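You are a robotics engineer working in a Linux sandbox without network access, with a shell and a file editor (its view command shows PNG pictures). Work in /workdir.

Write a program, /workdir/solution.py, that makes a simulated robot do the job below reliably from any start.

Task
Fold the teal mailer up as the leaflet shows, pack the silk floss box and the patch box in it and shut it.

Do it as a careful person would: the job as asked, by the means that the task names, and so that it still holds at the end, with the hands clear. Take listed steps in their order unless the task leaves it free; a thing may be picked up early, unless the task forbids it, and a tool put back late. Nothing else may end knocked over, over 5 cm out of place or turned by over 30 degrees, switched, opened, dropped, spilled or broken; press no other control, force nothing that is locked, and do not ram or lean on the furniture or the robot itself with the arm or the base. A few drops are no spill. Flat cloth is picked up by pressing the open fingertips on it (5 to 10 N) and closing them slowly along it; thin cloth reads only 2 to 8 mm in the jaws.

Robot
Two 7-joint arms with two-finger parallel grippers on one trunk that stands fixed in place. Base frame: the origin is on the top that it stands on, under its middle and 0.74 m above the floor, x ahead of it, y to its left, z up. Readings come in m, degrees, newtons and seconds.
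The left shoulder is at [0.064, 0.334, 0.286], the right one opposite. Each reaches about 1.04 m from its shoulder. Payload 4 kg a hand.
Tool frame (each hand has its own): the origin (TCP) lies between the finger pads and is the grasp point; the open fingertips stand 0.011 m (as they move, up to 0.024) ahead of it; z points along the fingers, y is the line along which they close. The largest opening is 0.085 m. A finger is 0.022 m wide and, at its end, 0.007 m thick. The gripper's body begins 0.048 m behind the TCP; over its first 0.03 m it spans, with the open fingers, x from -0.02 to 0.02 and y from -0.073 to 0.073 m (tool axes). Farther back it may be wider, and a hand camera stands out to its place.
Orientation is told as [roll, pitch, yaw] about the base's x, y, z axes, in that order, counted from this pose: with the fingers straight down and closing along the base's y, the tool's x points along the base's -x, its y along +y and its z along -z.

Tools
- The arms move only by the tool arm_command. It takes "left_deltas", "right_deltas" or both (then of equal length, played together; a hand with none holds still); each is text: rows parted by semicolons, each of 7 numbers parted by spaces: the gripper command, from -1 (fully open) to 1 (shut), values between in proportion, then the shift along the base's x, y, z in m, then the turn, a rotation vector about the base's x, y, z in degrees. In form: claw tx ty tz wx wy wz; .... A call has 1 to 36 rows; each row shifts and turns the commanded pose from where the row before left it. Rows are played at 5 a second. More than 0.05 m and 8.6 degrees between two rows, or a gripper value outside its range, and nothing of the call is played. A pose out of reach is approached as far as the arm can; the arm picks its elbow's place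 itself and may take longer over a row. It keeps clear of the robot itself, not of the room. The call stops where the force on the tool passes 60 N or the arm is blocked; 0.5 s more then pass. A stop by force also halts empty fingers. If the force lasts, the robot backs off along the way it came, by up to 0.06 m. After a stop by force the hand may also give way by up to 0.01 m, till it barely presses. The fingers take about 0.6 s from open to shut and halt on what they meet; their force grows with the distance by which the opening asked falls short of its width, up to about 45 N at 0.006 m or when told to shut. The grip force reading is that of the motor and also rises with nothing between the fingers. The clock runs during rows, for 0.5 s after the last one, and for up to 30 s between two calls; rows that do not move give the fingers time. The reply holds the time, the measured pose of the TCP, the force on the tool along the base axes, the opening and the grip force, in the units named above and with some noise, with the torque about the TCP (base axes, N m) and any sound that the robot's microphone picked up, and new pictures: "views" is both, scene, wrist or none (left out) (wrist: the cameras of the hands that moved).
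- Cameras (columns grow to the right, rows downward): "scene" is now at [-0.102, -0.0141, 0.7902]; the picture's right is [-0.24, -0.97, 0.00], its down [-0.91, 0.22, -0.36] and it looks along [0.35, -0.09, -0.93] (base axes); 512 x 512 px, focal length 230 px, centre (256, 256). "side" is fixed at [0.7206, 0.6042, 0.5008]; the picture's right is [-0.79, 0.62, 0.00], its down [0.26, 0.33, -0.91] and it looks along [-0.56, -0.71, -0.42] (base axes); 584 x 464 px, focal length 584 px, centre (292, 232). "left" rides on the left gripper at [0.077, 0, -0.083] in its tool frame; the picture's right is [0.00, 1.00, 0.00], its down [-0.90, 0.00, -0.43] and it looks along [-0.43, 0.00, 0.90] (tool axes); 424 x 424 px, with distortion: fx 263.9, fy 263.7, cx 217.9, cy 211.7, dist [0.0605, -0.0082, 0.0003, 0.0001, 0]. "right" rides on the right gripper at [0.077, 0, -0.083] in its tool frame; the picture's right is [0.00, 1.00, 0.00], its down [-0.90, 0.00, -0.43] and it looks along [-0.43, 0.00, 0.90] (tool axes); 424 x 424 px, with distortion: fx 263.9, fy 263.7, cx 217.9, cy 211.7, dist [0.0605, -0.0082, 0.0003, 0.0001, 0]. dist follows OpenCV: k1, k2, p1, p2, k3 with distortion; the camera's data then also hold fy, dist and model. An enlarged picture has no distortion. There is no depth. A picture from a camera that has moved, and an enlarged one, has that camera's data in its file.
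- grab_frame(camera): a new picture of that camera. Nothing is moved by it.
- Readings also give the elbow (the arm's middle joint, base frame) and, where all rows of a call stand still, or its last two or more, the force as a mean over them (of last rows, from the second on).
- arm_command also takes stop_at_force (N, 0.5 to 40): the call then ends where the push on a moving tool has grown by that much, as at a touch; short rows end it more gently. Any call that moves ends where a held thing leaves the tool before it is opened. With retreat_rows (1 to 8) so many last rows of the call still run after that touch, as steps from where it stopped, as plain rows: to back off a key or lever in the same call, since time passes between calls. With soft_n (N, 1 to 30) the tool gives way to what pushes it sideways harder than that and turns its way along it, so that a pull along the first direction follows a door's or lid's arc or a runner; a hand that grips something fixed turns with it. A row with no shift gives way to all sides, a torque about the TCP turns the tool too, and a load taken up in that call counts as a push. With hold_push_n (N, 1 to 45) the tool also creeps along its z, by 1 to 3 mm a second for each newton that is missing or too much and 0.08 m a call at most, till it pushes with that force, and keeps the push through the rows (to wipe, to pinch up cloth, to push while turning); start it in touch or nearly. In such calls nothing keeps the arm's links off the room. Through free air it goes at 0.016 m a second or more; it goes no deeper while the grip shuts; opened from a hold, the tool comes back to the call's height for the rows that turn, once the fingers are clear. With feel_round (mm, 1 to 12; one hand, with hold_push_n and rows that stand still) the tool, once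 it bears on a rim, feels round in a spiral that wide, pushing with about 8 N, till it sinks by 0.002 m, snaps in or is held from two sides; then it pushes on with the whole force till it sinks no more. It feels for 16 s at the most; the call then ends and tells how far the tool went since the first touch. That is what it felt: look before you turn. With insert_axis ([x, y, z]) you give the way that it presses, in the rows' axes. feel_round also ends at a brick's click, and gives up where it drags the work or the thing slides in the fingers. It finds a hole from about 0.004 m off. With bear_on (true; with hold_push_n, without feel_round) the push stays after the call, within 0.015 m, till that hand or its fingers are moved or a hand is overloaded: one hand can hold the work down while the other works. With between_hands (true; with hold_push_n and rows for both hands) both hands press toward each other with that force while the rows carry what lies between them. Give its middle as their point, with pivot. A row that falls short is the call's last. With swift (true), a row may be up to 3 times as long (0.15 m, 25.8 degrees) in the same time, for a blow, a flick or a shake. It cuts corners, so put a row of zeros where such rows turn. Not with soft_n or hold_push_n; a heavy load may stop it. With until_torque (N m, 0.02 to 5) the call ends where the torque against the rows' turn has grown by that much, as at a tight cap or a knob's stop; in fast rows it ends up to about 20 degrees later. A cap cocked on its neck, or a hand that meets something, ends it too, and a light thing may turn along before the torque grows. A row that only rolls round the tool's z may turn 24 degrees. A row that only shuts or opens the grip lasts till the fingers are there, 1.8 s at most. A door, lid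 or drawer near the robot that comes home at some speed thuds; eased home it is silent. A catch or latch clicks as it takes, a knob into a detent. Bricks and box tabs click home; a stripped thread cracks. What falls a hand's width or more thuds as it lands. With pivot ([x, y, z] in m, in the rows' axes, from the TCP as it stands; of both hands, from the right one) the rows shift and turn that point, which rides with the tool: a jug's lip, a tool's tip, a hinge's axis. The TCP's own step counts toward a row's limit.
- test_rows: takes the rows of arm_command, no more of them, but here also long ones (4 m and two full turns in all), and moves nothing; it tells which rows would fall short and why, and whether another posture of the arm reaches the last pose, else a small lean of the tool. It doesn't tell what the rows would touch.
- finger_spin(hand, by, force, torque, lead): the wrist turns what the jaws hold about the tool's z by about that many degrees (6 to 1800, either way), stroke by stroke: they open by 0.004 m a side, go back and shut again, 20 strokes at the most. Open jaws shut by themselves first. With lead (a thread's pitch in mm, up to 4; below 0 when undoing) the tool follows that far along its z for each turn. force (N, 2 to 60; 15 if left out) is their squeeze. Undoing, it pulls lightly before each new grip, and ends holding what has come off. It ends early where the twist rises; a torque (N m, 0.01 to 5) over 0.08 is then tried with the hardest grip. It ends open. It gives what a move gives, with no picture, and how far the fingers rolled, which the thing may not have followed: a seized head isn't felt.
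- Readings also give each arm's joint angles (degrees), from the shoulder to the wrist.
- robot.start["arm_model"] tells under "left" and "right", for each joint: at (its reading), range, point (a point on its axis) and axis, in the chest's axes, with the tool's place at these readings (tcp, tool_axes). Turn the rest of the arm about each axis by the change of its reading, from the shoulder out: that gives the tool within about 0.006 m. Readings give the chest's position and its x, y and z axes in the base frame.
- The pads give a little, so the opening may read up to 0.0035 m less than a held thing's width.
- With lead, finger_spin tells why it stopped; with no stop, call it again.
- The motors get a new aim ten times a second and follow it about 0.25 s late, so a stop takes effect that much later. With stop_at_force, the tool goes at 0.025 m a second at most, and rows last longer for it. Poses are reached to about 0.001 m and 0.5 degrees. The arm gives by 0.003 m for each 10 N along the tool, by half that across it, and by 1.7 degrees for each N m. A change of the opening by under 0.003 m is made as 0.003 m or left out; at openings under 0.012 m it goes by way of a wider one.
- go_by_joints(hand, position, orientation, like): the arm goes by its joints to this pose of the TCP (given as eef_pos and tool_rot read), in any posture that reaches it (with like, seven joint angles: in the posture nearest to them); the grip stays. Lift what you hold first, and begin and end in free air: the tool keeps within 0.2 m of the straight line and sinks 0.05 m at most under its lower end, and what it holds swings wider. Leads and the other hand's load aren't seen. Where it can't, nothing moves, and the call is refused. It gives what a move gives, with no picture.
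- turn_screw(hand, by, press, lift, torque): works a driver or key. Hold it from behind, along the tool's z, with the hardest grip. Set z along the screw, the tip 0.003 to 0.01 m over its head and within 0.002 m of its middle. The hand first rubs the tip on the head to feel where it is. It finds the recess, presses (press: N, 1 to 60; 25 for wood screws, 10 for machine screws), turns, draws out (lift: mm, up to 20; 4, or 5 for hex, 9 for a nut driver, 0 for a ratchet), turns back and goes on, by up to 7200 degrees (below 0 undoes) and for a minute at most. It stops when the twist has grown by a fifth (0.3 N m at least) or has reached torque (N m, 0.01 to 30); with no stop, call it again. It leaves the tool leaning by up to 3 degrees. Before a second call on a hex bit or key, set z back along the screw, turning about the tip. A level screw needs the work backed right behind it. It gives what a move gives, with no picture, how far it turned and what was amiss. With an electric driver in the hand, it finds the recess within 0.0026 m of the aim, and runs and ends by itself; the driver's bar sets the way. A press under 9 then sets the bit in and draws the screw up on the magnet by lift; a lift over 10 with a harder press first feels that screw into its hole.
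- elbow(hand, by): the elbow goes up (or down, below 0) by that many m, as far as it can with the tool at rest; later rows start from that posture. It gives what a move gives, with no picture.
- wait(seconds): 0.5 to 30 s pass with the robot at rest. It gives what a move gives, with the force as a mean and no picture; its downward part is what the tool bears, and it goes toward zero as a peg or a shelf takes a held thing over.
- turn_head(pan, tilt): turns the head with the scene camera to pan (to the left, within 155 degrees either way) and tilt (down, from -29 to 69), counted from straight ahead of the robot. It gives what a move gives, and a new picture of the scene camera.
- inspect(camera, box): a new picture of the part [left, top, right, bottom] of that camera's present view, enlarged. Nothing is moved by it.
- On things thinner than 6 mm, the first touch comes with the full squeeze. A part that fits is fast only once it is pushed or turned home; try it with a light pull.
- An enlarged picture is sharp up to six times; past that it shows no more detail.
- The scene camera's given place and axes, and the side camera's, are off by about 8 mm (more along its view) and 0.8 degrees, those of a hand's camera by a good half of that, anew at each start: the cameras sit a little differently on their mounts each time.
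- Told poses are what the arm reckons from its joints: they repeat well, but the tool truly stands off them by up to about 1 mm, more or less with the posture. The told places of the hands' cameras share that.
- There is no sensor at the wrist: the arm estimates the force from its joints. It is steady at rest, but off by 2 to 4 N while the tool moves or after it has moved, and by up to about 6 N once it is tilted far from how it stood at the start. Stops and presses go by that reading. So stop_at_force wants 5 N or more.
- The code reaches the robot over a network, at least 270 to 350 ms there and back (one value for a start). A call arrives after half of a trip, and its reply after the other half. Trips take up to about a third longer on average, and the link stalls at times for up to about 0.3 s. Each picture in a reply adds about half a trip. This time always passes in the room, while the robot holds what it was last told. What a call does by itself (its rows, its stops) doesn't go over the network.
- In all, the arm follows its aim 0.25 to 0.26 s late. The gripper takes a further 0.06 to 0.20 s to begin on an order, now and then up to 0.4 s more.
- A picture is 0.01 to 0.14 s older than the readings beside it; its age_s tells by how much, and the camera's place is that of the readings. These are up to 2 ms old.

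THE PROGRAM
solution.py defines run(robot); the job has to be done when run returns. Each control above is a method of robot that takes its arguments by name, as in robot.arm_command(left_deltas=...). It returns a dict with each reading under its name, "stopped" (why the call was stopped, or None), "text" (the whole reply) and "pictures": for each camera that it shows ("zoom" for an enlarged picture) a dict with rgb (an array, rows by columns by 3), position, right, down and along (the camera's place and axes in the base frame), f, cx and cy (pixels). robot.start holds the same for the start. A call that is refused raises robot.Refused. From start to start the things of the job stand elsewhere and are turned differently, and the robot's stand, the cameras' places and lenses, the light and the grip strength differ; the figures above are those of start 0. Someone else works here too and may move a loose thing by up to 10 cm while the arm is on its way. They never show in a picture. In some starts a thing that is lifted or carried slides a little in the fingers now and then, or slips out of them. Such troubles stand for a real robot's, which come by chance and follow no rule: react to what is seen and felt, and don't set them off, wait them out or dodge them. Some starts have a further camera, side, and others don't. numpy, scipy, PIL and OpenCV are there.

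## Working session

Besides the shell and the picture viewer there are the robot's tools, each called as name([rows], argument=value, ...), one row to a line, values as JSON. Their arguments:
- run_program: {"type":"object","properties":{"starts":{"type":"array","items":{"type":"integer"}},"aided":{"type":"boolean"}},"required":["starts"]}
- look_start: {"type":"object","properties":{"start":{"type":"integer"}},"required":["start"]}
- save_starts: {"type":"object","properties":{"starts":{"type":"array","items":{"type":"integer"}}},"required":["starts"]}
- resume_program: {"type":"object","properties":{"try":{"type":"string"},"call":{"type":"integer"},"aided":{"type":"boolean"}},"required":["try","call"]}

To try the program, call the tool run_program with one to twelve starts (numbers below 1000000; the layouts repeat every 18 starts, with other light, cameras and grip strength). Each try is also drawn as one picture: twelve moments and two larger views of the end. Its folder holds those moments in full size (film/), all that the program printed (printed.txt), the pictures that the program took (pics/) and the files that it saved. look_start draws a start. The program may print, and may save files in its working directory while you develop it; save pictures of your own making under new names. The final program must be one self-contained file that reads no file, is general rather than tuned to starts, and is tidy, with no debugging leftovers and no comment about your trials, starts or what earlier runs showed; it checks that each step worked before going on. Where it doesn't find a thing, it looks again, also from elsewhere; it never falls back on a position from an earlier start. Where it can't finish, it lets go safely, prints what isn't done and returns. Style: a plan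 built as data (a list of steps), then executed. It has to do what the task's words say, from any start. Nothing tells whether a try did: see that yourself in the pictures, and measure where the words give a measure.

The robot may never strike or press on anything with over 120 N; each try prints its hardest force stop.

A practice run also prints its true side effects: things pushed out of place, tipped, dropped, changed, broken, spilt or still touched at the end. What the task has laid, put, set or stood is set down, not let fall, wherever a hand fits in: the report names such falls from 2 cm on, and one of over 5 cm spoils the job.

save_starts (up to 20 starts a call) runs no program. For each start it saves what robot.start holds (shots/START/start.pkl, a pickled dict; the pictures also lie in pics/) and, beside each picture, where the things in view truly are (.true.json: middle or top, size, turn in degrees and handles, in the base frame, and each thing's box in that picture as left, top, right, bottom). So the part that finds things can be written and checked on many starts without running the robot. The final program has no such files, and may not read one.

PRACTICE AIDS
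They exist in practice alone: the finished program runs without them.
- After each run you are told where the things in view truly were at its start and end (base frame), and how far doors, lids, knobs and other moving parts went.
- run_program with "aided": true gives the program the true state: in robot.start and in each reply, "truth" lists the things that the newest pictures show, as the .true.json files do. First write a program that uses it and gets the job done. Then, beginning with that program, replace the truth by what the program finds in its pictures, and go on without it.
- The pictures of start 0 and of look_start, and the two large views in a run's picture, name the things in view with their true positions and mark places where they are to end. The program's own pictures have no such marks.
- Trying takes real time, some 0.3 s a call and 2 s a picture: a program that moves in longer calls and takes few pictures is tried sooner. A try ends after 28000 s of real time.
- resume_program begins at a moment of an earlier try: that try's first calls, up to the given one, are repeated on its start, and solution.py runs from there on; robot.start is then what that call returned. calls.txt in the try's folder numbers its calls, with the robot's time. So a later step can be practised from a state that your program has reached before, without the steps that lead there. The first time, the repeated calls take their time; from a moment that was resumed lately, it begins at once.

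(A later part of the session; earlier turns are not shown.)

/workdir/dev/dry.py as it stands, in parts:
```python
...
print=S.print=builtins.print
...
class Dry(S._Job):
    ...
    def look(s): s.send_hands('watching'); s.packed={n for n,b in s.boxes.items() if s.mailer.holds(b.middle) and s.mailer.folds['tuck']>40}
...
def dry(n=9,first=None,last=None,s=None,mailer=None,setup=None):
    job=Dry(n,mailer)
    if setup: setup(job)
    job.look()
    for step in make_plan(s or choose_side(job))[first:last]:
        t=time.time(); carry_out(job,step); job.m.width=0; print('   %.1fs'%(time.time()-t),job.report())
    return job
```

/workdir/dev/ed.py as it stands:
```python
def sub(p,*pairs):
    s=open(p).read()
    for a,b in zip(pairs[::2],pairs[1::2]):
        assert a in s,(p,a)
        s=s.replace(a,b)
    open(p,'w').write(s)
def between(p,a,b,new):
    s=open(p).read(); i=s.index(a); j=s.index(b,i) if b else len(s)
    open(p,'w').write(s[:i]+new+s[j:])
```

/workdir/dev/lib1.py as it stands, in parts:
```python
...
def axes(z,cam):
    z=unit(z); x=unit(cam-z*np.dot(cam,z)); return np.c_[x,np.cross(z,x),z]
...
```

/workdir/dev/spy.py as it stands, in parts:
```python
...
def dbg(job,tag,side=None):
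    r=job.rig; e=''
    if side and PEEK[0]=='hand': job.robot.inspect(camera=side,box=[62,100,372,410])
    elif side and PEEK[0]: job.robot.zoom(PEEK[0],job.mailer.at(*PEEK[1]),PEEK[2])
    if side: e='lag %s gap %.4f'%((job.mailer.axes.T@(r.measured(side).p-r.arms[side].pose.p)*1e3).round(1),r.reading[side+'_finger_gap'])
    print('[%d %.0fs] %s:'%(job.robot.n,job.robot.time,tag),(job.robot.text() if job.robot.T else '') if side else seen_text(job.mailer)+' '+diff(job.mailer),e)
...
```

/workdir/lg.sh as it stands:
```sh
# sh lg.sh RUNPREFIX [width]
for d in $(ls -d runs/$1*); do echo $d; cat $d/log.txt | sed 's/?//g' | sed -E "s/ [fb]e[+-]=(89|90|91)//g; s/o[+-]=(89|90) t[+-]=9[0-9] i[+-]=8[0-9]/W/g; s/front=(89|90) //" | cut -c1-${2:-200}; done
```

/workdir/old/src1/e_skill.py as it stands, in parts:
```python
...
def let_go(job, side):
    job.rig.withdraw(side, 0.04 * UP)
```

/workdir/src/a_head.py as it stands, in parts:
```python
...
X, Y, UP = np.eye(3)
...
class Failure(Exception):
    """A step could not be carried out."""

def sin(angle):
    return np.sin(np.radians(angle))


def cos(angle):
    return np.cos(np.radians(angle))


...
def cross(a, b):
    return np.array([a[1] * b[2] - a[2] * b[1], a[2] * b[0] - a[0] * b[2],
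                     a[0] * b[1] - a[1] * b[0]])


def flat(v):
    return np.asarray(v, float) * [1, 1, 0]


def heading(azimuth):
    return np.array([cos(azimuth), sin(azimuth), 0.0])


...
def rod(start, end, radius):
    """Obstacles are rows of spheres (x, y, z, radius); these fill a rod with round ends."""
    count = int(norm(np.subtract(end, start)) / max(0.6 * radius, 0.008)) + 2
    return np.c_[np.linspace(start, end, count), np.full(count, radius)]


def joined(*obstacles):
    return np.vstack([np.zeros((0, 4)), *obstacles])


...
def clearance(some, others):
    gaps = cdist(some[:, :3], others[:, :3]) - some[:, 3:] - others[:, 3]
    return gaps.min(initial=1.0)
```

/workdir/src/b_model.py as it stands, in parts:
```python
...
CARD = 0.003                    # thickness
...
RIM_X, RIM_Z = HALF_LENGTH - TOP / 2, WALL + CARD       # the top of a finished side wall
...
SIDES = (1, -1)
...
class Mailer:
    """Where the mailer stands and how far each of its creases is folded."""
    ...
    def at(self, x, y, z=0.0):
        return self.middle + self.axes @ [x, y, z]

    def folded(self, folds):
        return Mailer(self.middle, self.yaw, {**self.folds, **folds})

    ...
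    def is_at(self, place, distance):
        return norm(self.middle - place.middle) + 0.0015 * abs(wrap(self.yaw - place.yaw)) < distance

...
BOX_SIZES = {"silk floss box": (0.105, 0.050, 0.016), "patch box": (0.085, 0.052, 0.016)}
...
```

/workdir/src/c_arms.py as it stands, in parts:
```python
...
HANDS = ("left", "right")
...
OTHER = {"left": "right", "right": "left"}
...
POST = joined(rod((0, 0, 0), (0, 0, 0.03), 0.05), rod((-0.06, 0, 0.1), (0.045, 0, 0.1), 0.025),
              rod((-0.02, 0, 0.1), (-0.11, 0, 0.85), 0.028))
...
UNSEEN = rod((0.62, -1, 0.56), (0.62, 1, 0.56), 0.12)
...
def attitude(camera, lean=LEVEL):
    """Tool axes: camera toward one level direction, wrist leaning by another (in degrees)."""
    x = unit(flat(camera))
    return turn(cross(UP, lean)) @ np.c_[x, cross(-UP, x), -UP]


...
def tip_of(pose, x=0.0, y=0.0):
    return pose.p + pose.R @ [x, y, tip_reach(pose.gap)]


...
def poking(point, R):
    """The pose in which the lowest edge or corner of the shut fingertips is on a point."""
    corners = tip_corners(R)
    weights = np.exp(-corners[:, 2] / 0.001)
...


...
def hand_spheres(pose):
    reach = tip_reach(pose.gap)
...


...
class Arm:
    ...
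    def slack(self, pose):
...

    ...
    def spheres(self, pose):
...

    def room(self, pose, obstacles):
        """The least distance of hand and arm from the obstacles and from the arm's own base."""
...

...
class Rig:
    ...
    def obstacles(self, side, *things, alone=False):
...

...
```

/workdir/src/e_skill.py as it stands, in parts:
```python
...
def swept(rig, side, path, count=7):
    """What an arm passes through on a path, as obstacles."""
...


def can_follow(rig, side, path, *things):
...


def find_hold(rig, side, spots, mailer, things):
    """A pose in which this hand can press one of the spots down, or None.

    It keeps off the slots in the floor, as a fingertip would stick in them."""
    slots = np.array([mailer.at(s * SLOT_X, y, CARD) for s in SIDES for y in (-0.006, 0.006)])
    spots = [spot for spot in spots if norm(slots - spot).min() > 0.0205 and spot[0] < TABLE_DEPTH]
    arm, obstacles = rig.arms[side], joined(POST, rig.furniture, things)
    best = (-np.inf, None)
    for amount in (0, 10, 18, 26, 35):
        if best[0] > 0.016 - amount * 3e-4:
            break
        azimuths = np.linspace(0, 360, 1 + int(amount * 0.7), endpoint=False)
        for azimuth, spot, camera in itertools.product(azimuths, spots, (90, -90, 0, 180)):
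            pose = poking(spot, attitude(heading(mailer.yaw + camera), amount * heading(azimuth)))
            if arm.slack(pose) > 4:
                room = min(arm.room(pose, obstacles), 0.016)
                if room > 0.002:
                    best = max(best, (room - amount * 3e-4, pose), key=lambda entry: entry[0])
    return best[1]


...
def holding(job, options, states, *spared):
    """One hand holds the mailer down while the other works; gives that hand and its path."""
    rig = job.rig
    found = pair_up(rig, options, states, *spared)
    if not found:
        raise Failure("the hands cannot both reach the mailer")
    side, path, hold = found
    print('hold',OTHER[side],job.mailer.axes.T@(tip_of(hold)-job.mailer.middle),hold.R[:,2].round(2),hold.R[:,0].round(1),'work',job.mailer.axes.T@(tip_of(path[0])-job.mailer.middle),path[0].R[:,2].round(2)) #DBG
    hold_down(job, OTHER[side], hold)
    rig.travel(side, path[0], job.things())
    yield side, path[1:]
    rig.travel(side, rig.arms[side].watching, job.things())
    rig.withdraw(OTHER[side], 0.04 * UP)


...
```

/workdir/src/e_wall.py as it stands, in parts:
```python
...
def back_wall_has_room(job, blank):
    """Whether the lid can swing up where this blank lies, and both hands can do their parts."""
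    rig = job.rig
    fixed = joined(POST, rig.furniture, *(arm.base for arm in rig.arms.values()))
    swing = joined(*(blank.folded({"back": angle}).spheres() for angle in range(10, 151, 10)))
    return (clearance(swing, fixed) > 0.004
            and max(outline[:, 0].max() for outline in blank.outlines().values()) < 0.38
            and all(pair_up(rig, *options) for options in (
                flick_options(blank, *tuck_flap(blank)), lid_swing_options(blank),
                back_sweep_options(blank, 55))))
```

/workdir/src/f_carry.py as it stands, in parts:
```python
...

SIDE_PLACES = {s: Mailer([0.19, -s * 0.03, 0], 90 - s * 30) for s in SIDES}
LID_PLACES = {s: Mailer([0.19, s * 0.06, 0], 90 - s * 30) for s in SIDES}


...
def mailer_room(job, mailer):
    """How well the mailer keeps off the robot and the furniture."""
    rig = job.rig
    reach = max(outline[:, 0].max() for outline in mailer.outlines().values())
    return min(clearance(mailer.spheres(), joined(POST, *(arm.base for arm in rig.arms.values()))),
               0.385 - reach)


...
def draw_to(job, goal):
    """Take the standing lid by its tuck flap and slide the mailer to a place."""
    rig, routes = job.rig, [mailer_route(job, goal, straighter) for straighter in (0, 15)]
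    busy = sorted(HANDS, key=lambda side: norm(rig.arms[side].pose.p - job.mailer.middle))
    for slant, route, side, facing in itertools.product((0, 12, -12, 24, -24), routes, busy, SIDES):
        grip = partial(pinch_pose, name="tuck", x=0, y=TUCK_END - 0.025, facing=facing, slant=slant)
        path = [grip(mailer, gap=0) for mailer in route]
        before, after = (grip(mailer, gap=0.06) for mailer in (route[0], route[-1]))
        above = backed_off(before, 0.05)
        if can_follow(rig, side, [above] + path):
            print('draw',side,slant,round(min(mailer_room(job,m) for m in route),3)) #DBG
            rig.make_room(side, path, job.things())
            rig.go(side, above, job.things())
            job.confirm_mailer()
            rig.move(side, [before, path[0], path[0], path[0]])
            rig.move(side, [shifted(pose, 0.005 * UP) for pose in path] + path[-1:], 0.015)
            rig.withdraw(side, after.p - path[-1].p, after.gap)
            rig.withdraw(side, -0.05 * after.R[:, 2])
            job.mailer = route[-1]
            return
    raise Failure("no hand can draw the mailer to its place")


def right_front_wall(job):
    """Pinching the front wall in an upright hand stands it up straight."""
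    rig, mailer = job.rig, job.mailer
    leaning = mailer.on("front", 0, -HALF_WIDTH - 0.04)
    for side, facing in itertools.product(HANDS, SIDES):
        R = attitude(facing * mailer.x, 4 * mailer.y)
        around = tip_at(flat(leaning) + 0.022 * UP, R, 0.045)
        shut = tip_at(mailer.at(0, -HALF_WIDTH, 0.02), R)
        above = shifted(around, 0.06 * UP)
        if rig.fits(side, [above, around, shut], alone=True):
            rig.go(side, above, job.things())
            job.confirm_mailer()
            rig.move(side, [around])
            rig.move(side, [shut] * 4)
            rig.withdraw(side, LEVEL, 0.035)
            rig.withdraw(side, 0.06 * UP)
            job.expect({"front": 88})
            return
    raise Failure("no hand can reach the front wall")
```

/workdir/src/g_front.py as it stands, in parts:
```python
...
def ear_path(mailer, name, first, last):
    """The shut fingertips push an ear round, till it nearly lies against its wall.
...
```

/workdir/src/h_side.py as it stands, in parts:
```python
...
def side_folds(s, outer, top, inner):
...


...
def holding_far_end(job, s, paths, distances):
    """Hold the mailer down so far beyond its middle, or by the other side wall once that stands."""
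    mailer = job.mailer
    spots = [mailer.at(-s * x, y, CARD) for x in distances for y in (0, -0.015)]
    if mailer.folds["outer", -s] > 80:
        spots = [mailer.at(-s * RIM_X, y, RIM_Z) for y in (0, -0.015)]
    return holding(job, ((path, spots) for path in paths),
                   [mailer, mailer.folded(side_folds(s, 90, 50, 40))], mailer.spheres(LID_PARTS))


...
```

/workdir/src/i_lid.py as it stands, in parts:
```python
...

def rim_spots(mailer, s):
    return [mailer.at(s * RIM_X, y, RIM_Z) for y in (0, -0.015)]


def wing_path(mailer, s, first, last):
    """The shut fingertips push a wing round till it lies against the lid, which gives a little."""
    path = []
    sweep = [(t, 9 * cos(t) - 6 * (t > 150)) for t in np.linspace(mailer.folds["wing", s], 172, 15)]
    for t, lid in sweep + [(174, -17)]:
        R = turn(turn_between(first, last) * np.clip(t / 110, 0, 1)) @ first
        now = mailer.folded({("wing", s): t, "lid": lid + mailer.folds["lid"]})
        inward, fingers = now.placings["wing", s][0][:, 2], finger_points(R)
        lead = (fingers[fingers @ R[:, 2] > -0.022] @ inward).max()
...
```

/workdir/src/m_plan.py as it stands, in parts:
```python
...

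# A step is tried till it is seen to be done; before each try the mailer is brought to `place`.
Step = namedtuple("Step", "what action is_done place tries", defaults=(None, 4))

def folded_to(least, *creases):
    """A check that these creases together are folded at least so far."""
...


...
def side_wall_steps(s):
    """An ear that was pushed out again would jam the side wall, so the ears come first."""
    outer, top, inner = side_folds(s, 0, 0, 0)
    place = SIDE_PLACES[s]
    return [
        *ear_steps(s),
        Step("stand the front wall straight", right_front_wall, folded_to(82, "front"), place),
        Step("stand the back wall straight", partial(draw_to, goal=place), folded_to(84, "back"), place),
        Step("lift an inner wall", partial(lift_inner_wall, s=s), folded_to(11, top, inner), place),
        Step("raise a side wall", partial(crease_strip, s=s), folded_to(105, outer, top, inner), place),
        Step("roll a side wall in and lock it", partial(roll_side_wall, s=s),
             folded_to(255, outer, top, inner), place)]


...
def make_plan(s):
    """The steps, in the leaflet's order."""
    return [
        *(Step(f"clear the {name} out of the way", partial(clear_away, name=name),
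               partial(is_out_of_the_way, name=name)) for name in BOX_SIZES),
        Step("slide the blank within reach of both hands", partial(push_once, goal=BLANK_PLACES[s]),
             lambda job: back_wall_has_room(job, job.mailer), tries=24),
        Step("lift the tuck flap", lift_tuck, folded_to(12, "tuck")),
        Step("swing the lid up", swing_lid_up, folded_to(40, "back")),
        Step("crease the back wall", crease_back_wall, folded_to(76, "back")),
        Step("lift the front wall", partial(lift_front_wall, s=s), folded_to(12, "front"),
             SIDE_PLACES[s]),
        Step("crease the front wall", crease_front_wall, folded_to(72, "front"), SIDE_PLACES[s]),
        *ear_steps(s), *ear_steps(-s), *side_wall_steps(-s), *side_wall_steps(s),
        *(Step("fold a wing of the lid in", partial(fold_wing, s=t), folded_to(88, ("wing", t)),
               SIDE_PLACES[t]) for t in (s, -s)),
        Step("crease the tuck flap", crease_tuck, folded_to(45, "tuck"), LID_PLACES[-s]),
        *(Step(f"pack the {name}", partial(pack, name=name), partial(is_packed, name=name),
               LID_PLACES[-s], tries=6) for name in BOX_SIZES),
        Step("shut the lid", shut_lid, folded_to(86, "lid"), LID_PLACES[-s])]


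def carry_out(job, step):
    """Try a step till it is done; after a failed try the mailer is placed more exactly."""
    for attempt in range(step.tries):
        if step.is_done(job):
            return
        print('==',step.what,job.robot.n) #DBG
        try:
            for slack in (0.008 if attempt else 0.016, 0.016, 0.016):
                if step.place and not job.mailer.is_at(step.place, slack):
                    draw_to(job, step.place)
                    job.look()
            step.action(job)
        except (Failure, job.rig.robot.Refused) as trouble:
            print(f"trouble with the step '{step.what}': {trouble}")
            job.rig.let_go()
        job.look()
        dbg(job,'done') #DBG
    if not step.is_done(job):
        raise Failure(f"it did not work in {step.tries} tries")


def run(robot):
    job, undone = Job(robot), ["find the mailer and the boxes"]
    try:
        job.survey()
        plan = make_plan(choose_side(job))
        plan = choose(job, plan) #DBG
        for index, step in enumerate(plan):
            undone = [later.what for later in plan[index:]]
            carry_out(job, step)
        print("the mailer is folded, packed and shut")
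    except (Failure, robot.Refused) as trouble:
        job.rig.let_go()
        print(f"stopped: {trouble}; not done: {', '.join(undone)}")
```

```bash
cd /workdir && export OMP_NUM_THREADS=1 OPENBLAS_NUM_THREADS=1; cat > dev/t2.py <<'EOF'
from dry import *
s=1
m=SIDE_PLACES[s].folded({'back':90,'tuck':25,'front':88,**{('front ear',t):-22 for t in SIDES},**{('back ear',t):-22 for t in SIDES}}); job=Dry(9,m); rig=job.rig; job.boxes={}
mailer=m; name=('back ear',s)
spots = [mailer.at(-s * x, y, CARD) for x in (0.04, 0.055) for y in (0, -0.015)]
toward=lambda slant: s * cos(slant) * mailer.x - sin(slant) * mailer.y
for slant in (30,42,54):
    path=ear_path(mailer,name,attitude(toward(10), 45 * toward(slant)), attitude(toward(80), 22 * toward(70)))
    print(slant,[(side,can_follow(rig,side,path),round(min(rig.arms[side].slack(p) for p in path)),round(min(rig.arms[side].room(p,rig.obstacles(side,alone=True)) for p in path),3)) for side in HANDS])
    for side in HANDS:
        if can_follow(rig,side,path):
            panels=m.spheres(); arm=rig.arms[OTHER[side]]; sw=swept(rig,side,path); res=[]
            for amount in (0,10,18,26,35):
                for az,sp,cam in itertools.product(np.linspace(0,360,1+int(amount*.7),endpoint=False),spots,(90,-90,0,180)):
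                    pose=poking(sp,attitude(heading(m.yaw+cam),amount*heading(az)))
                    if arm.slack(pose)>4: res.append((round(arm.room(pose,joined(POST,panels,sw)),4),round(arm.room(pose,panels),4),round(arm.room(pose,sw),4),amount,round(az),(m.axes.T@(sp-m.middle)).round(3).tolist(),cam))
            for r in sorted(res)[-4:]: print('   ',side,r)
EOF
python3 dev/t2.py; sh lg.sh 080 200 | grep -A1 'ear in' | grep hold | head -8
```

```text
30 [('left', True, 10, np.float64(0.025)), ('right', True, 20, np.float64(0.025))]
    left (np.float64(0.0015), np.float64(0.002), np.float64(0.0015), 26, 341, [-0.04, -0.015, 0.003], -90)
    left (np.float64(0.0015), np.float64(0.002), np.float64(0.0015), 26, 341, [-0.04, -0.015, 0.003], 90)
    left (np.float64(0.0016), np.float64(0.0016), np.float64(0.012), 26, 322, [-0.055, -0.015, 0.003], -90)
    left (np.float64(0.0024), np.float64(0.0093), np.float64(0.0024), 26, 322, [-0.055, -0.0, 0.003], -90)
    right (np.float64(-0.0215), np.float64(-0.0215), np.float64(-0.0194), 26, 208, [-0.04, 0.0, 0.003], -90)
    right (np.float64(-0.0215), np.float64(-0.0215), np.float64(-0.0194), 26, 208, [-0.04, 0.0, 0.003], 90)
    right (np.float64(-0.0203), np.float64(-0.0203), np.float64(-0.0176), 35, 216, [-0.055, -0.0, 0.003], -90)
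    right (np.float64(-0.0203), np.float64(-0.0203), np.float64(-0.0176), 35, 216, [-0.055, -0.0, 0.003], 90)
42 [('left', True, 17, np.float64(0.03)), ('right', True, 28, np.float64(0.03))]
    left (np.float64(0.0015), np.float64(0.002), np.float64(0.0015), 26, 341, [-0.04, -0.015, 0.003], -90)
    left (np.float64(0.0015), np.float64(0.002), np.float64(0.0015), 26, 341, [-0.04, -0.015, 0.003], 90)
    left (np.float64(0.0016), np.float64(0.0016), np.float64(0.012), 26, 322, [-0.055, -0.015, 0.003], -90)
    left (np.float64(0.0024), np.float64(0.0093), np.float64(0.0024), 26, 322, [-0.055, -0.0, 0.003], -90)
    right (np.float64(-0.0201), np.float64(-0.0201), np.float64(-0.0078), 18, 194, [-0.055, -0.0, 0.003], 90)
    right (np.float64(-0.02), np.float64(-0.0079), np.float64(-0.02), 35, 216, [-0.04, -0.015, 0.003], 90)
    right (np.float64(-0.0198), np.float64(-0.0198), np.float64(-0.0109), 26, 208, [-0.055, -0.0, 0.003], -90)
    right (np.float64(-0.0198), np.float64(-0.0198), np.float64(-0.0109), 26, 208, [-0.055, -0.0, 0.003], 90)
54 [('left', True, 22, np.float64(0.038)), ('right', True, 30, np.float64(0.038))]
    left (np.float64(0.0015), np.float64(0.002), np.float64(0.0015), 26, 341, [-0.04, -0.015, 0.003], -90)
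    left (np.float64(0.0015), np.float64(0.002), np.float64(0.0015), 26, 341, [-0.04, -0.015, 0.003], 90)
    left (np.float64(0.0016), np.float64(0.0016), np.float64(0.012), 26, 322, [-0.055, -0.015, 0.003], -90)
    left (np.float64(0.0024), np.float64(0.0093), np.float64(0.0024), 26, 322, [-0.055, -0.0, 0.003], -90)
    right (np.float64(-0.0167), np.float64(-0.0167), np.float64(-0.0102), 26, 208, [-0.04, -0.015, 0.003], -90)
    right (np.float64(-0.0146), np.float64(-0.0079), np.float64(-0.0146), 35, 216, [-0.04, -0.015, 0.003], 90)
    right (np.float64(-0.0143), np.float64(-0.0068), np.float64(-0.0143), 26, 208, [-0.055, -0.015, 0.003], 90)
    right (np.float64(-0.0102), np.float64(-0.0069), np.float64(-0.0102), 26, 208, [-0.04, -0.015, 0.003], 90)
hold right [-0.0604 -0.0046  0.0065] [-0.27  0.14 -0.95] [ 0.8 -0.5 -0.3] work [0.1223 0.108  0.0741] [-0.62 -0.34 -0.71]
hold right [-0.0647 -0.018   0.0043] [ 0.12 -0.12 -0.98] [-0.5 -0.9  0. ] work [ 0.1311 -0.082   0.0675] [ 0.  0. -1.]
hold left [ 0.0452 -0.006   0.0094] [-0.5  -0.28 -0.82] [ 0.7  0.4 -0.6] work [-0.1297 -0.0919  0.0599] [ 0.  0. -1.]
hold right [-0.0647 -0.018   0.0043] [ 0.12 -0.12 -0.98] [-0.5 -0.9  0. ] work [ 0.1321 -0.0946  0.0566] [ 0.  0. -1.]
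hold left [ 0.0604 -0.0046  0.0065] [-0.27 -0.14 -0.95] [ 0.8  0.5 -0.3] work [-0.1225  0.1078  0.0741] [-0.62  0.34 -0.71]
hold left [ 0.0647 -0.018   0.0043] [ 0.12  0.12 -0.98] [-0.5  0.9  0. ] work [-0.1312 -0.0819  0.0675] [ 0.  0. -1.]
hold right [-0.065  -0.018   0.0043] [ 0.12 -0.12 -0.98] [-0.5 -0.9  0. ] work [ 0.1309 -0.0919  0.0588] [ 0.  0. -1.]
```

```bash
cd /workdir && export OMP_NUM_THREADS=1 OPENBLAS_NUM_THREADS=1; python3 - <<'EOF'
import sys; sys.path.insert(0,'dev')
from ed import *
sub('src/g_front.py','''    spots = [mailer.at(-s * x, y, CARD) for x in (0.04, 0.055) for y in (0, -0.015)]
''','''    spots = far_end_spots(mailer, s, (0.11, 0.125))
''')
sub('src/h_side.py','''    """Hold the mailer down so far beyond its middle, or by the other side wall once that stands."""
    mailer = job.mailer
    spots = [mailer.at(-s * x, y, CARD) for x in distances for y in (0, -0.015)]
    if mailer.folds["outer", -s] > 80:
        spots = [mailer.at(-s * RIM_X, y, RIM_Z) for y in (0, -0.015)]
''','''    mailer, spots = job.mailer, far_end_spots(job.mailer, s, distances)
''')
sub('src/i_lid.py','''def rim_spots(mailer, s):
    return [mailer.at(s * RIM_X, y, RIM_Z) for y in (0, -0.015)]


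''','')
sub('src/e_skill.py','''def find_hold(''','''def rim_spots(mailer, s):
    return [mailer.at(s * RIM_X, y, RIM_Z) for y in (0, -0.015)]


def far_end_spots(mailer, s, distances):
    """Spots so far beyond the mailer's middle, or on the other side wall once that stands."""
    if mailer.folds["outer", -s] > 80:
        return rim_spots(mailer, -s)
    return [mailer.at(-s * x, y, CARD) for x in distances for y in (0, -0.015)]


def find_hold(''')
EOF
sh mk.sh ""; cat > dev/t2.py <<'EOF'
from dry import *
n,s=int(sys.argv[1]),int(sys.argv[2])
dry(n,6,None,s,SIDE_PLACES[s].folded({'back':90,'tuck':25}),setup=lambda job:job.boxes.update({n:b._replace(middle=np.array([0.18,y,0.008])) for (n,b),y in zip(job.boxes.items(),(0.56,-0.56))}))
EOF
(timeout 500 python3 -u dev/t2.py 9 1 > v/dry9.txt 2>&1 &) ; timeout 500 python3 -u dev/t2.py 8 1 > v/dry8.txt 2>&1; while pgrep -f dev/t2.py >/dev/null; do sleep 1; done; cut -c1-130 v/dry9.txt | sed "s/{'slack.*//" | tail -90; echo; grep -i 'trouble\|TIGHT\|Error\|Fail' v/dry8.txt | head -20; tail -3 v/dry8.txt
```

```text
== lift the front wall 2
hold left [0.0966 0.0101 0.0074] [-0.42 -0.39 -0.82] [-0.8  0.5  0.2] work [ 0.062  -0.1265  0.03  ] [ 0.  0. -1.]
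   1.6s 
== crease the front wall 11
hold left [0.0819 0.0376 0.0094] [-0.56 -0.14 -0.82] [ 0.7 -0.5 -0.4] work [ 0.035  -0.1223  0.0461] [-0.43  0.25 -0.87]
   6.2s 
== fold a back ear in 23
hold right [-0.1281  0.01    0.0082] [-0.44  0.   -0.9 ] [ 0.8 -0.5 -0.4] work [0.1314 0.1018 0.0716] [-0.61 -0.35 -0.71]
   0.6s 
== fold a front ear in 34
hold right [-0.1281  0.01    0.0082] [-0.44  0.   -0.9 ] [-0.8  0.5  0.4] work [ 0.1319 -0.0825  0.0666] [ 0.  0. -1.]
   0.7s 
== fold a back ear in 45
draw right 0 0.038
hold left [ 0.1354 -0.0114  0.0072] [-0.44  0.   -0.9 ] [-0.4  0.9  0.2] work [-0.1314  0.0996  0.0737] [-0.61  0.35 -0.71]
   1.1s 
== fold a front ear in 62
hold left [0.1354 0.0036 0.0072] [-0.44  0.   -0.9 ] [-0.4  0.9  0.2] work [-0.1301 -0.0925  0.0586] [ 0.  0. -1.]
   0.7s 
   0.0s 
   0.0s 
== stand the front wall straight 73
   0.1s 
== stand the back wall straight 79
draw left 0 0.038
   0.1s 
== lift an inner wall 85
hold left [-0.1163 -0.018   0.0057] [-0.35 -0.27 -0.9 ] [-0.5  0.9 -0.1] work [-0.2237 -0.022   0.03  ] [ 0.  0. -1.]
   1.2s 
== raise a side wall 94
hold left [0.0453 0.0104 0.0065] [-0.27 -0.14 -0.95] [ 0.8  0.5 -0.3] work [-0.2197 -0.01    0.0475] [-0.51  0.26 -0.82]
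   1.7s 
== roll a side wall in and lock it 106
hold left [ 0.1354 -0.0114  0.0072] [-0.44  0.   -0.9 ] [-0.4  0.9  0.2] work [-0.1639 -0.      0.1122] [-0.4   0.15 -0.9 ]
   1.0s 
   0.0s 
   0.0s 
   0.0s 
   0.0s 
== lift an inner wall 121
draw left 0 0.059
hold right [ 0.1163 -0.018   0.0057] [-0.35  0.27 -0.9 ] [-0.5 -0.9 -0.1] work [ 0.2237 -0.022   0.03  ] [ 0.  0. -1.]
   1.5s 
== raise a side wall 136
hold right [-0.0736 -0.011   0.0625] [-0.35  0.27 -0.9 ] [-0.5 -0.9 -0.1] work [ 0.2197 -0.01    0.0475] [-0.51 -0.26 -0.82]
   0.6s 
== roll a side wall in and lock it 148
hold right [-0.0736 -0.011   0.0625] [-0.35  0.27 -0.9 ] [-0.5 -0.9 -0.1] work [ 0.1639 -0.      0.1122] [-0.4  -0.15 -0.9 ]
   0.5s 
== fold a wing of the lid in 163
hold right [-0.0736 -0.011   0.0625] [-0.35  0.27 -0.9 ] [-0.5 -0.9 -0.1] work [0.107  0.0635 0.1664] [-0.11 -0.09 -0.99]
   0.6s 
== fold a wing of the lid in 175
draw right 0 0.071
hold left [ 0.0813 -0.0112  0.0626] [-0.5  -0.28 -0.82] [-0.5  0.9  0. ] work [-0.107   0.0635  0.1664] [-0.11  0.09 -0.99]
   1.2s 
== crease the tuck flap 193
draw left 0 0.045
hold right [-0.0761 -0.0122  0.0628] [-0.31  0.48 -0.82] [ 0.9  0.5 -0. ] work [-0.      0.0031  0.2182] [-0.41 -0.23 -0.88]
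   1.3s 
== pack the silk floss box 212
box silk floss box left [-0.09 -0.19 -0.98] [-0.02  0.03 -1.  ] [ 0.2017 -0.0813  0.0245]
   0.3s 
== pack the patch box 223
box patch box right [ 0.06  0.2  -0.98] [ 0.08 -0.14 -0.99] [ 0.1823 -0.0477  0.0303]
   0.2s 
== shut the lid 232
   0.3s 

trouble with the step 'raise a side wall': the hands cannot both reach the mailer
trouble with the step 'raise a side wall': the hands cannot both reach the mailer
trouble with the step 'raise a side wall': the hands cannot both reach the mailer
trouble with the step 'raise a side wall': the hands cannot both reach the mailer
    raise Failure(f"it did not work in {step.tries} tries")
solution.Failure: it did not work in 4 tries
  File "/workdir/solution.py", line 2103, in carry_out
    raise Failure(f"it did not work in {step.tries} tries")
solution.Failure: it did not work in 4 tries
```

```bash
cd /workdir && export OMP_NUM_THREADS=1 OPENBLAS_NUM_THREADS=1; cat > dev/t3.py <<'EOF'
from dry import *
import contextlib,io
n,s=int(sys.argv[1]),int(sys.argv[2])
job=Dry(n); job.boxes={}
if len(sys.argv)>3:
    l=job.robot.T['mailer leaflet']; ax=heading(l['yaw']); nz=cross(UP,ax); nz*=np.sign(nz[0]); c=flat(l['centre'])-0.0965*nz
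    job.rig.furniture=joined(UNSEEN,*(rod(p+0.02*X,p+[0.115,0,0.26],0.022)[::2] for p in c+np.arange(-0.21,0.211,0.02)[:,None]*ax))
class Found(Exception): pass
def hd(job,side,hold): raise Found()
S.hold_down=hd; S.print=lambda *a:None
B={'back':90,'tuck':25}; F={**B,'front':85,**{(e,t):-22 for e in('front ear','back ear') for t in SIDES}}; E={**F,**{(e,t):86 for e in('front ear','back ear') for t in SIDES}}
W={**E,**side_folds(-s,90,90,90)}
tests=[('fl',partial(lift_front_wall,s=s),B),('fc',crease_front_wall,{**B,'front':24}),('be',partial(fold_ear,name=('back ear',s)),F),('fe',partial(fold_ear,name=('front ear',s)),F),
 ('in',partial(lift_inner_wall,s=s),E),('st',partial(crease_strip,s=s),{**E,('inner',s):24}),('st2',partial(crease_strip,s=s),{**W,('inner',s):24}),('ro',partial(roll_side_wall,s=s),{**E,**side_folds(s,50,55,28)}),('ro2',partial(roll_side_wall,s=s),{**W,**side_folds(s,50,55,28)}),('wi',partial(fold_wing,s=s),{**W,**side_folds(s,90,90,90)})]
for x,y,a in eval(sys.stdin.read()):
    out=[]
    for name,f,folds in tests:
        job.mailer=Mailer([x,-s*y,0],90-s*a,folds)
        try: f(job)
        except Found: out.append('.'*len(name))
        except Failure: out.append(name)
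    print(n,s,x,y,a,*out,round(mailer_room(job,job.mailer),3),flush=True)
EOF
C="[(0.19,0.03,30),(0.175,0.03,30),(0.175,0.06,30),(0.19,0.07,30),(0.19,0.03,20),(0.18,0.05,20),(0.18,0.03,12),(0.17,0.0,20),(0.17,0.08,35),(0.19,0.0,30),(0.2,0.05,35)]"
(echo $C | timeout 550 python3 -u dev/t3.py 8 1 t > v/dry9.txt 2>&1 &) ; echo $C | timeout 550 python3 -u dev/t3.py 15 -1 t > v/dry8.txt 2>&1; while pgrep -f dev/t3.py >/dev/null; do sleep 1; done; cat v/dry9.txt v/dry8.txt
```

```text
8 1 0.19 0.03 30 .. .. .. .. .. st st2 .. ... .. 0.066
8 1 0.175 0.03 30 .. .. .. .. in st st2 .. ... .. 0.053
8 1 0.175 0.06 30 .. .. .. .. .. st st2 .. ... .. 0.068
8 1 0.19 0.07 30 .. .. .. .. .. st st2 .. ... .. 0.086
8 1 0.19 0.03 20 .. .. .. .. .. st st2 .. ... .. 0.072
8 1 0.18 0.05 20 .. .. .. .. .. st st2 .. ... .. 0.07
8 1 0.18 0.03 12 .. fc .. .. .. .. ... .. ... .. 0.064
8 1 0.17 0.0 20 .. .. .. .. .. st st2 .. ... wi 0.043
8 1 0.17 0.08 35 .. .. .. .. .. st st2 .. ... .. 0.074
8 1 0.19 0.0 30 .. .. .. .. in st st2 .. ... .. 0.051
8 1 0.2 0.05 35 .. .. .. .. in st st2 .. ... .. 0.081
15 -1 0.19 0.03 30 .. .. .. .. in st st2 .. ... .. 0.066
15 -1 0.175 0.03 30 .. .. .. .. in st st2 .. ... .. 0.053
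15 -1 0.175 0.06 30 .. .. .. .. .. st st2 .. ... .. 0.068
15 -1 0.19 0.07 30 .. .. .. .. .. st st2 .. ... .. 0.086
15 -1 0.19 0.03 20 .. .. .. .. .. st st2 .. ... .. 0.072
15 -1 0.18 0.05 20 .. .. .. .. .. st st2 .. ... .. 0.07
15 -1 0.18 0.03 12 .. .. .. .. .. .. ... .. ... .. 0.064
15 -1 0.17 0.0 20 .. .. .. .. .. st st2 .. ... wi 0.043
15 -1 0.17 0.08 35 .. .. .. .. .. st st2 .. ... .. 0.074
15 -1 0.19 0.0 30 .. .. .. .. in st st2 .. ... .. 0.051
15 -1 0.2 0.05 35 .. .. .. .. in st st2 .. ... .. 0.081
```

```bash
cd /workdir && export OMP_NUM_THREADS=1 OPENBLAS_NUM_THREADS=1; C="[(0.18,0.08,15),(0.18,0.12,20),(0.18,0.06,12),(0.19,0.06,10),(0.17,0.06,15),(0.18,0.06,5),(0.18,0.1,10),(0.16,0.1,20)]"
(echo $C | timeout 550 python3 -u dev/t3.py 8 1 t > v/dry9.txt 2>&1 &) ; echo $C | timeout 550 python3 -u dev/t3.py 15 -1 t > v/dry8.txt 2>&1; while pgrep -f dev/t3.py >/dev/null; do sleep 1; done; cat v/dry9.txt v/dry8.txt; C="[(0.19,0.03,30)]"; for a in "3 -1" "5 1" "7 -1" "14 -1" "8 -1" "15 1"; do echo $C | python3 dev/t3.py $a t; done
```

```text
8 1 0.18 0.08 15 .. .. .. .. .. st ... .. ... .. 0.077
8 1 0.18 0.12 20 .. .. .. .. .. st ... .. ... .. 0.065
8 1 0.18 0.06 12 .. .. .. .. .. .. ... .. ... .. 0.07
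8 1 0.19 0.06 10 .. .. .. .. .. .. ... .. ... .. 0.079
8 1 0.17 0.06 15 .. .. .. .. .. .. ... .. ... .. 0.062
8 1 0.18 0.06 5 .. fc .. .. .. .. ... .. ... .. 0.065
8 1 0.18 0.1 10 .. .. .. .. .. .. ... .. ... .. 0.076
8 1 0.16 0.1 20 .. .. .. .. .. st ... .. ... .. 0.068
15 -1 0.18 0.08 15 .. .. .. .. .. st ... .. ... .. 0.077
15 -1 0.18 0.12 20 .. .. .. .. .. .. ... .. ... .. 0.065
15 -1 0.18 0.06 12 .. .. .. .. .. .. ... .. ... .. 0.07
15 -1 0.19 0.06 10 .. .. .. .. .. .. ... .. ... .. 0.079
15 -1 0.17 0.06 15 .. .. .. .. .. st ... .. ... .. 0.062
15 -1 0.18 0.06 5 .. .. .. .. .. .. ... .. ... .. 0.065
15 -1 0.18 0.1 10 .. .. .. .. .. .. ... .. ... .. 0.076
15 -1 0.16 0.1 20 .. .. .. .. .. st ... .. ... .. 0.068
3 -1 0.19 0.03 30 .. .. .. .. .. st st2 .. ... .. 0.066
5 1 0.19 0.03 30 .. .. .. .. .. st st2 .. ... .. 0.066
7 -1 0.19 0.03 30 .. .. .. .. .. st st2 .. ... .. 0.066
14 -1 0.19 0.03 30 .. .. .. .. .. st st2 .. ... .. 0.066
8 -1 0.19 0.03 30 fl fc .. .. .. .. ... .. ... .. 0.066
15 1 0.19 0.03 30 .. fc .. .. .. .. ... .. ... .. 0.066
```

```bash
cd /workdir && export OMP_NUM_THREADS=1 OPENBLAS_NUM_THREADS=1; python3 - <<'EOF'
import sys; sys.path.insert(0,'dev')
from ed import *
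sub('dev/t3.py','''def hd(job,side,hold): raise Found()
''','''def hd(job,side,hold): raise Found()
_pu=S.pair_up
def pu(rig,options,states,*sp):
    cnt=[0]
    def g():
        for o in options: cnt[0]+=1; yield o
    r=_pu(rig,g(),states,*sp)
    if r and V:
        side,path,hold=r; a=rig.arms[side]; h=rig.arms[OTHER[side]]
        print('     ',name,'opt',cnt[0],side,'slack %.0f'%min(map(a.slack,path)),'room %.3f'%min(a.room(p,rig.obstacles(side,alone=True)) for p in path),'| hold slack %.0f lean %.0f hands %.3f card %.3f'%(h.slack(hold),np.degrees(np.arccos(-hold.R[2,2])),h.room(hold,swept(rig,side,path)),clearance(hand_spheres(hold)[2:3],joined(*(s.spheres() for s in states)))),(job.mailer.axes.T@(tip_of(hold)-job.mailer.middle)).round(3))
    return r
S.pair_up=pu; import os; V=os.environ.get('V')
''')
EOF
C="[(0.19,0.03,30),(0.185,0.06,11),(0.19,0.09,12)]"; (echo $C | V=1 python3 dev/t3.py 9 1 > v/dry9.txt &); C="[(0.185,0.06,11),(0.19,0.09,12)]"; echo $C | V=1 python3 dev/t3.py 8 1 t > v/dry8.txt;  while pgrep -f dev/t3.py >/dev/null; do sleep 1; done; cat v/dry9.txt v/dry8.txt
```

```text
      fl opt 1 right slack 13 room 0.053 | hold slack 18 lean 35 hands 0.032 card 0.028 [0.097 0.01  0.007]
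      fc opt 7 right slack 27 room 0.041 | hold slack 28 lean 35 hands 0.006 card 0.013 [0.082 0.038 0.009]
      be opt 1 left slack 10 room 0.025 | hold slack 5 lean 18 hands 0.036 card 0.026 [-0.113 -0.005  0.007]
      fe opt 1 left slack 11 room 0.070 | hold slack 7 lean 26 hands 0.024 card 0.039 [-0.128  0.01   0.008]
      in opt 1 left slack 3 room 0.053 | hold slack 21 lean 26 hands 0.010 card 0.012 [ 0.116 -0.018  0.006]
      st opt 2 left slack 25 room 0.040 | hold slack 9 lean 18 hands 0.007 card 0.006 [-0.045  0.01   0.006]
      st2 opt 2 left slack 25 room 0.040 | hold slack 6 lean 18 hands 0.028 card 0.036 [-0.08  -0.005  0.063]
      ro opt 1 left slack 27 room 0.060 | hold slack 7 lean 26 hands 0.022 card 0.023 [-0.135 -0.011  0.007]
      ro2 opt 1 left slack 27 room 0.060 | hold slack 6 lean 18 hands 0.031 card 0.036 [-0.08  -0.005  0.063]
      wi opt 1 left slack 10 room 0.094 | hold slack 5 lean 26 hands 0.023 card 0.037 [-0.074 -0.011  0.063]
9 1 0.19 0.03 30 .. .. .. .. .. .. ... .. ... .. 0.066
      fl opt 1 right slack 13 room 0.053 | hold slack 5 lean 35 hands 0.031 card 0.029 [0.097 0.01  0.008]
      fc opt 13 right slack 31 room 0.041 | hold slack 11 lean 26 hands 0.025 card 0.014 [0.101 0.03  0.008]
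      be opt 3 left slack 9 room 0.038 | hold slack 8 lean 18 hands 0.023 card 0.027 [-0.113 -0.005  0.007]
      fe opt 1 left slack 10 room 0.070 | hold slack 7 lean 26 hands 0.052 card 0.039 [-0.127  0.01   0.008]
      in opt 2 left slack 10 room 0.045 | hold slack 8 lean 26 hands 0.014 card 0.007 [ 0.13  -0.021  0.008]
      st opt 2 left slack 6 room 0.040 | hold slack 5 lean 18 hands 0.024 card 0.003 [-0.043  0.01   0.007]
      st2 opt 2 left slack 6 room 0.040 | hold slack 5 lean 18 hands 0.037 card 0.035 [-0.078 -0.005  0.063]
      ro opt 1 left slack 12 room 0.060 | hold slack 6 lean 18 hands 0.018 card 0.025 [-0.135 -0.012  0.006]
      ro2 opt 1 left slack 12 room 0.060 | hold slack 5 lean 18 hands 0.040 card 0.035 [-0.078 -0.005  0.063]
      wi opt 1 left slack 9 room 0.071 | hold slack 5 lean 18 hands 0.020 card 0.035 [-0.078 -0.005  0.063]
9 1 0.185 0.06 11 .. .. .. .. .. .. ... .. ... .. 0.074
      fl opt 1 right slack 10 room 0.053 | hold slack 9 lean 35 hands 0.032 card 0.029 [0.097 0.01  0.008]
      fc opt 7 right slack 28 room 0.041 | hold slack 23 lean 35 hands 0.002 card 0.012 [0.082 0.037 0.01 ]
      be opt 2 left slack 6 room 0.030 | hold slack 5 lean 18 hands 0.022 card 0.027 [-0.113 -0.005  0.007]
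      fe opt 1 left slack 13 room 0.070 | hold slack 5 lean 26 hands 0.053 card 0.039 [-0.127  0.01   0.008]
      in opt 2 left slack 15 room 0.045 | hold slack 6 lean 26 hands 0.013 card 0.007 [ 0.13  -0.021  0.008]
      st opt 2 left slack 9 room 0.040 | hold slack 17 lean 26 hands 0.004 card 0.005 [-0.047 -0.005  0.008]
      st2 opt 2 left slack 9 room 0.040 | hold slack 8 lean 18 hands 0.023 card 0.038 [-0.087 -0.011  0.062]
      ro opt 1 left slack 17 room 0.060 | hold slack 5 lean 26 hands 0.028 card 0.028 [-0.133  0.004  0.006]
      ro2 opt 1 left slack 17 room 0.060 | hold slack 8 lean 18 hands 0.027 card 0.038 [-0.087 -0.011  0.062]
      wi opt 1 left slack 14 room 0.068 | hold slack 4 lean 26 hands 0.033 card 0.038 [-0.07  -0.011  0.064]
9 1 0.19 0.09 12 .. .. .. .. .. .. ... .. ... .. 0.086
      fl opt 1 right slack 13 room 0.025 | hold slack 5 lean 35 hands 0.031 card 0.029 [0.097 0.01  0.008]
      fc opt 16 right slack 21 room 0.041 | hold slack 23 lean 35 hands 0.003 card 0.012 [-0.102  0.037  0.01 ]
      be opt 3 left slack 9 room 0.038 | hold slack 8 lean 18 hands 0.023 card 0.027 [-0.113 -0.005  0.007]
      fe opt 1 left slack 10 room 0.070 | hold slack 7 lean 26 hands 0.052 card 0.039 [-0.127  0.01   0.008]
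      in opt 2 left slack 10 room 0.045 | hold slack 8 lean 26 hands 0.014 card 0.007 [ 0.13  -0.021  0.008]
      st opt 2 left slack 6 room 0.033 | hold slack 5 lean 18 hands 0.024 card 0.003 [-0.043  0.01   0.007]
      st2 opt 2 left slack 6 room 0.033 | hold slack 5 lean 18 hands 0.037 card 0.035 [-0.078 -0.005  0.063]
      ro opt 1 left slack 12 room 0.060 | hold slack 6 lean 18 hands 0.018 card 0.025 [-0.135 -0.012  0.006]
      ro2 opt 1 left slack 12 room 0.060 | hold slack 5 lean 18 hands 0.040 card 0.035 [-0.078 -0.005  0.063]
      wi opt 1 left slack 9 room 0.071 | hold slack 5 lean 18 hands 0.020 card 0.035 [-0.078 -0.005  0.063]
8 1 0.185 0.06 11 .. .. .. .. .. .. ... .. ... .. 0.074
      fl opt 1 right slack 10 room 0.030 | hold slack 9 lean 35 hands 0.032 card 0.029 [0.097 0.01  0.008]
      fc opt 7 right slack 28 room 0.009 | hold slack 23 lean 35 hands 0.002 card 0.012 [0.082 0.037 0.01 ]
      be opt 2 left slack 6 room 0.030 | hold slack 5 lean 18 hands 0.022 card 0.027 [-0.113 -0.005  0.007]
      fe opt 1 left slack 13 room 0.070 | hold slack 5 lean 26 hands 0.053 card 0.039 [-0.127  0.01   0.008]
      in opt 2 left slack 15 room 0.045 | hold slack 6 lean 26 hands 0.013 card 0.007 [ 0.13  -0.021  0.008]
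      st opt 2 left slack 9 room 0.031 | hold slack 17 lean 26 hands 0.004 card 0.005 [-0.047 -0.005  0.008]
      st2 opt 2 left slack 9 room 0.031 | hold slack 8 lean 18 hands 0.023 card 0.038 [-0.087 -0.011  0.062]
      ro opt 1 left slack 17 room 0.060 | hold slack 5 lean 26 hands 0.028 card 0.028 [-0.133  0.004  0.006]
      ro2 opt 1 left slack 17 room 0.060 | hold slack 8 lean 18 hands 0.027 card 0.038 [-0.087 -0.011  0.062]
      wi opt 1 left slack 14 room 0.068 | hold slack 4 lean 26 hands 0.033 card 0.038 [-0.07  -0.011  0.064]
8 1 0.19 0.09 12 .. .. .. .. .. .. ... .. ... .. 0.086
```

```bash
cd /workdir && export OMP_NUM_THREADS=1 OPENBLAS_NUM_THREADS=1; python3 - <<'EOF'
import sys; sys.path.insert(0,'dev')
from ed import *
sub('src/a_head.py','''def sin(angle):''','''class NoRoom(Failure):
    """The hands cannot do a step where the mailer stands."""


def sin(angle):''')
sub('src/e_skill.py','raise Failure("the hands cannot both reach the mailer")','raise NoRoom("the hands cannot both reach the mailer")')
sub('src/k_shut.py','raise Failure("the hands cannot both reach the mailer")','raise NoRoom("the hands cannot both reach the mailer")')
sub('src/f_carry.py','''SIDE_PLACES = {s: Mailer([0.19, -s * 0.03, 0], 90 - s * 30) for s in SIDES}
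LID_PLACES = {s: Mailer([0.19, s * 0.06, 0], 90 - s * 30) for s in SIDES}
''','''def work_places(*places):
    """For each end of the mailer, the places (x, y, slant) with that end ahead, best first."""
    return {s: [Mailer([x, s * y, 0], 90 - s * slant) for x, y, slant in places] for s in SIDES}


SIDE_PLACES = work_places((0.19, -0.03, 30), (0.185, -0.075, 11), (0.18, -0.06, 20))
LID_PLACES = work_places((0.19, 0.06, 30), (0.18, 0.06, 22), (0.2, 0.06, 34))
''','raise Failure("no hand can draw the mailer to its place")','raise NoRoom("no hand can draw the mailer to its place")',
'raise Failure("no hand can reach the front wall")','raise NoRoom("no hand can reach the front wall")',
'''def right_front_wall(job):''','''def bring_to(job, place, slack):
    for allowed in (slack, 0.016, 0.016):
        if not job.mailer.is_at(place, allowed):
            draw_to(job, place)
            job.look()


def right_back_wall(job):
    draw_to(job, job.mailer)


def right_front_wall(job):''',
'''    return min(clearance(mailer.spheres(), joined(POST, *(arm.base for arm in rig.arms.values()))),
               0.385 - reach)''','''    fixed = joined(POST, rig.furniture, *(arm.base for arm in rig.arms.values()))
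    return min(clearance(mailer.spheres(), fixed), 0.385 - reach)''')
sub('src/m_plan.py','''is brought to `place`.
Step = namedtuple("Step", "what action is_done place tries", defaults=(None, 4))''','''is brought to a place.
Step = namedtuple("Step", "what action is_done places tries", defaults=((), 6))''',
'place = SIDE_PLACES[s]','places = SIDE_PLACES[s]','"front"), place)','"front"), places)','partial(draw_to, goal=place), folded_to(84, "back"), place)','right_back_wall, folded_to(84, "back"), places)',
'inner), place)','inner), places)',', tries=6) for name in BOX_SIZES',') for name in BOX_SIZES')
between('src/m_plan.py','def carry_out','def run(','''def carry_out(job, step):
    """Try a step till it is done.

    After a failed try the mailer is placed more exactly, or elsewhere if the hands lacked room."""
    places = sorted(step.places, key=lambda place: not job.mailer.is_at(place, 0.016))
    for attempt in range(step.tries):
        if step.is_done(job):
            return
        print('==',step.what,job.robot.n) #DBG
        try:
            if places:
                bring_to(job, places[0], 0.008 if attempt else 0.016)
            step.action(job)
        except (Failure, job.rig.robot.Refused) as trouble:
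            print(f"trouble with the step '{step.what}': {trouble}")
            if isinstance(trouble, NoRoom):
                places = places[1:] + places[:1]
            job.rig.let_go()
        job.look()
        dbg(job,'done') #DBG
    if not step.is_done(job):
        raise Failure(f"it did not work in {step.tries} tries")


''')
sub('dev/t2.py','SIDE_PLACES[s].folded','SIDE_PLACES[s][0].folded')
EOF
sh mk.sh ""; cat > dev/all.sh <<'EOF'
export OMP_NUM_THREADS=1 OPENBLAS_NUM_THREADS=1
for n in "$@"; do echo $n; done | xargs -P2 -I{} sh -c 'timeout 900 python3 -u dev/w.py {} > v/dry{}.txt 2>&1'
for n in "$@"; do echo "--- $n pushes $(grep -c ^PUSH v/dry$n.txt) draws $(grep -c ^draw v/dry$n.txt) last: $(grep '^==' v/dry$n.txt | tail -1)"; grep -i 'trouble\|TIGHT\|Error\|Fail' v/dry$n.txt | cut -c1-140 | head -8; done
EOF
sh dev/all.sh 8 15 3 5
```

```text
--- 8 pushes 4 draws 7 last: == crease the front wall 110
trouble with the step 'lift the front wall': the hands cannot both reach the mailer
trouble with the step 'crease the front wall': the hands cannot both reach the mailer
trouble with the step 'crease the front wall': the hands cannot both reach the mailer
trouble with the step 'crease the front wall': the hands cannot both reach the mailer
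trouble with the step 'crease the front wall': the hands cannot both reach the mailer
trouble with the step 'crease the front wall': the hands cannot both reach the mailer
trouble with the step 'crease the front wall': the hands cannot both reach the mailer
    raise Failure(f"it did not work in {step.tries} tries")
--- 15 pushes 4 draws 7 last: == shut the lid 315
trouble with the step 'raise a side wall': the hands cannot both reach the mailer
--- 3 pushes 5 draws 7 last: == shut the lid 312
trouble with the step 'raise a side wall': the hands cannot both reach the mailer
--- 5 pushes 6 draws 7 last: == shut the lid 321
TIGHT left -0.0002 [ 0.0628 -0.1008  0.1076] [ 0.1729 -0.3973  0.1076]
trouble with the step 'raise a side wall': the hands cannot both reach the mailer
```

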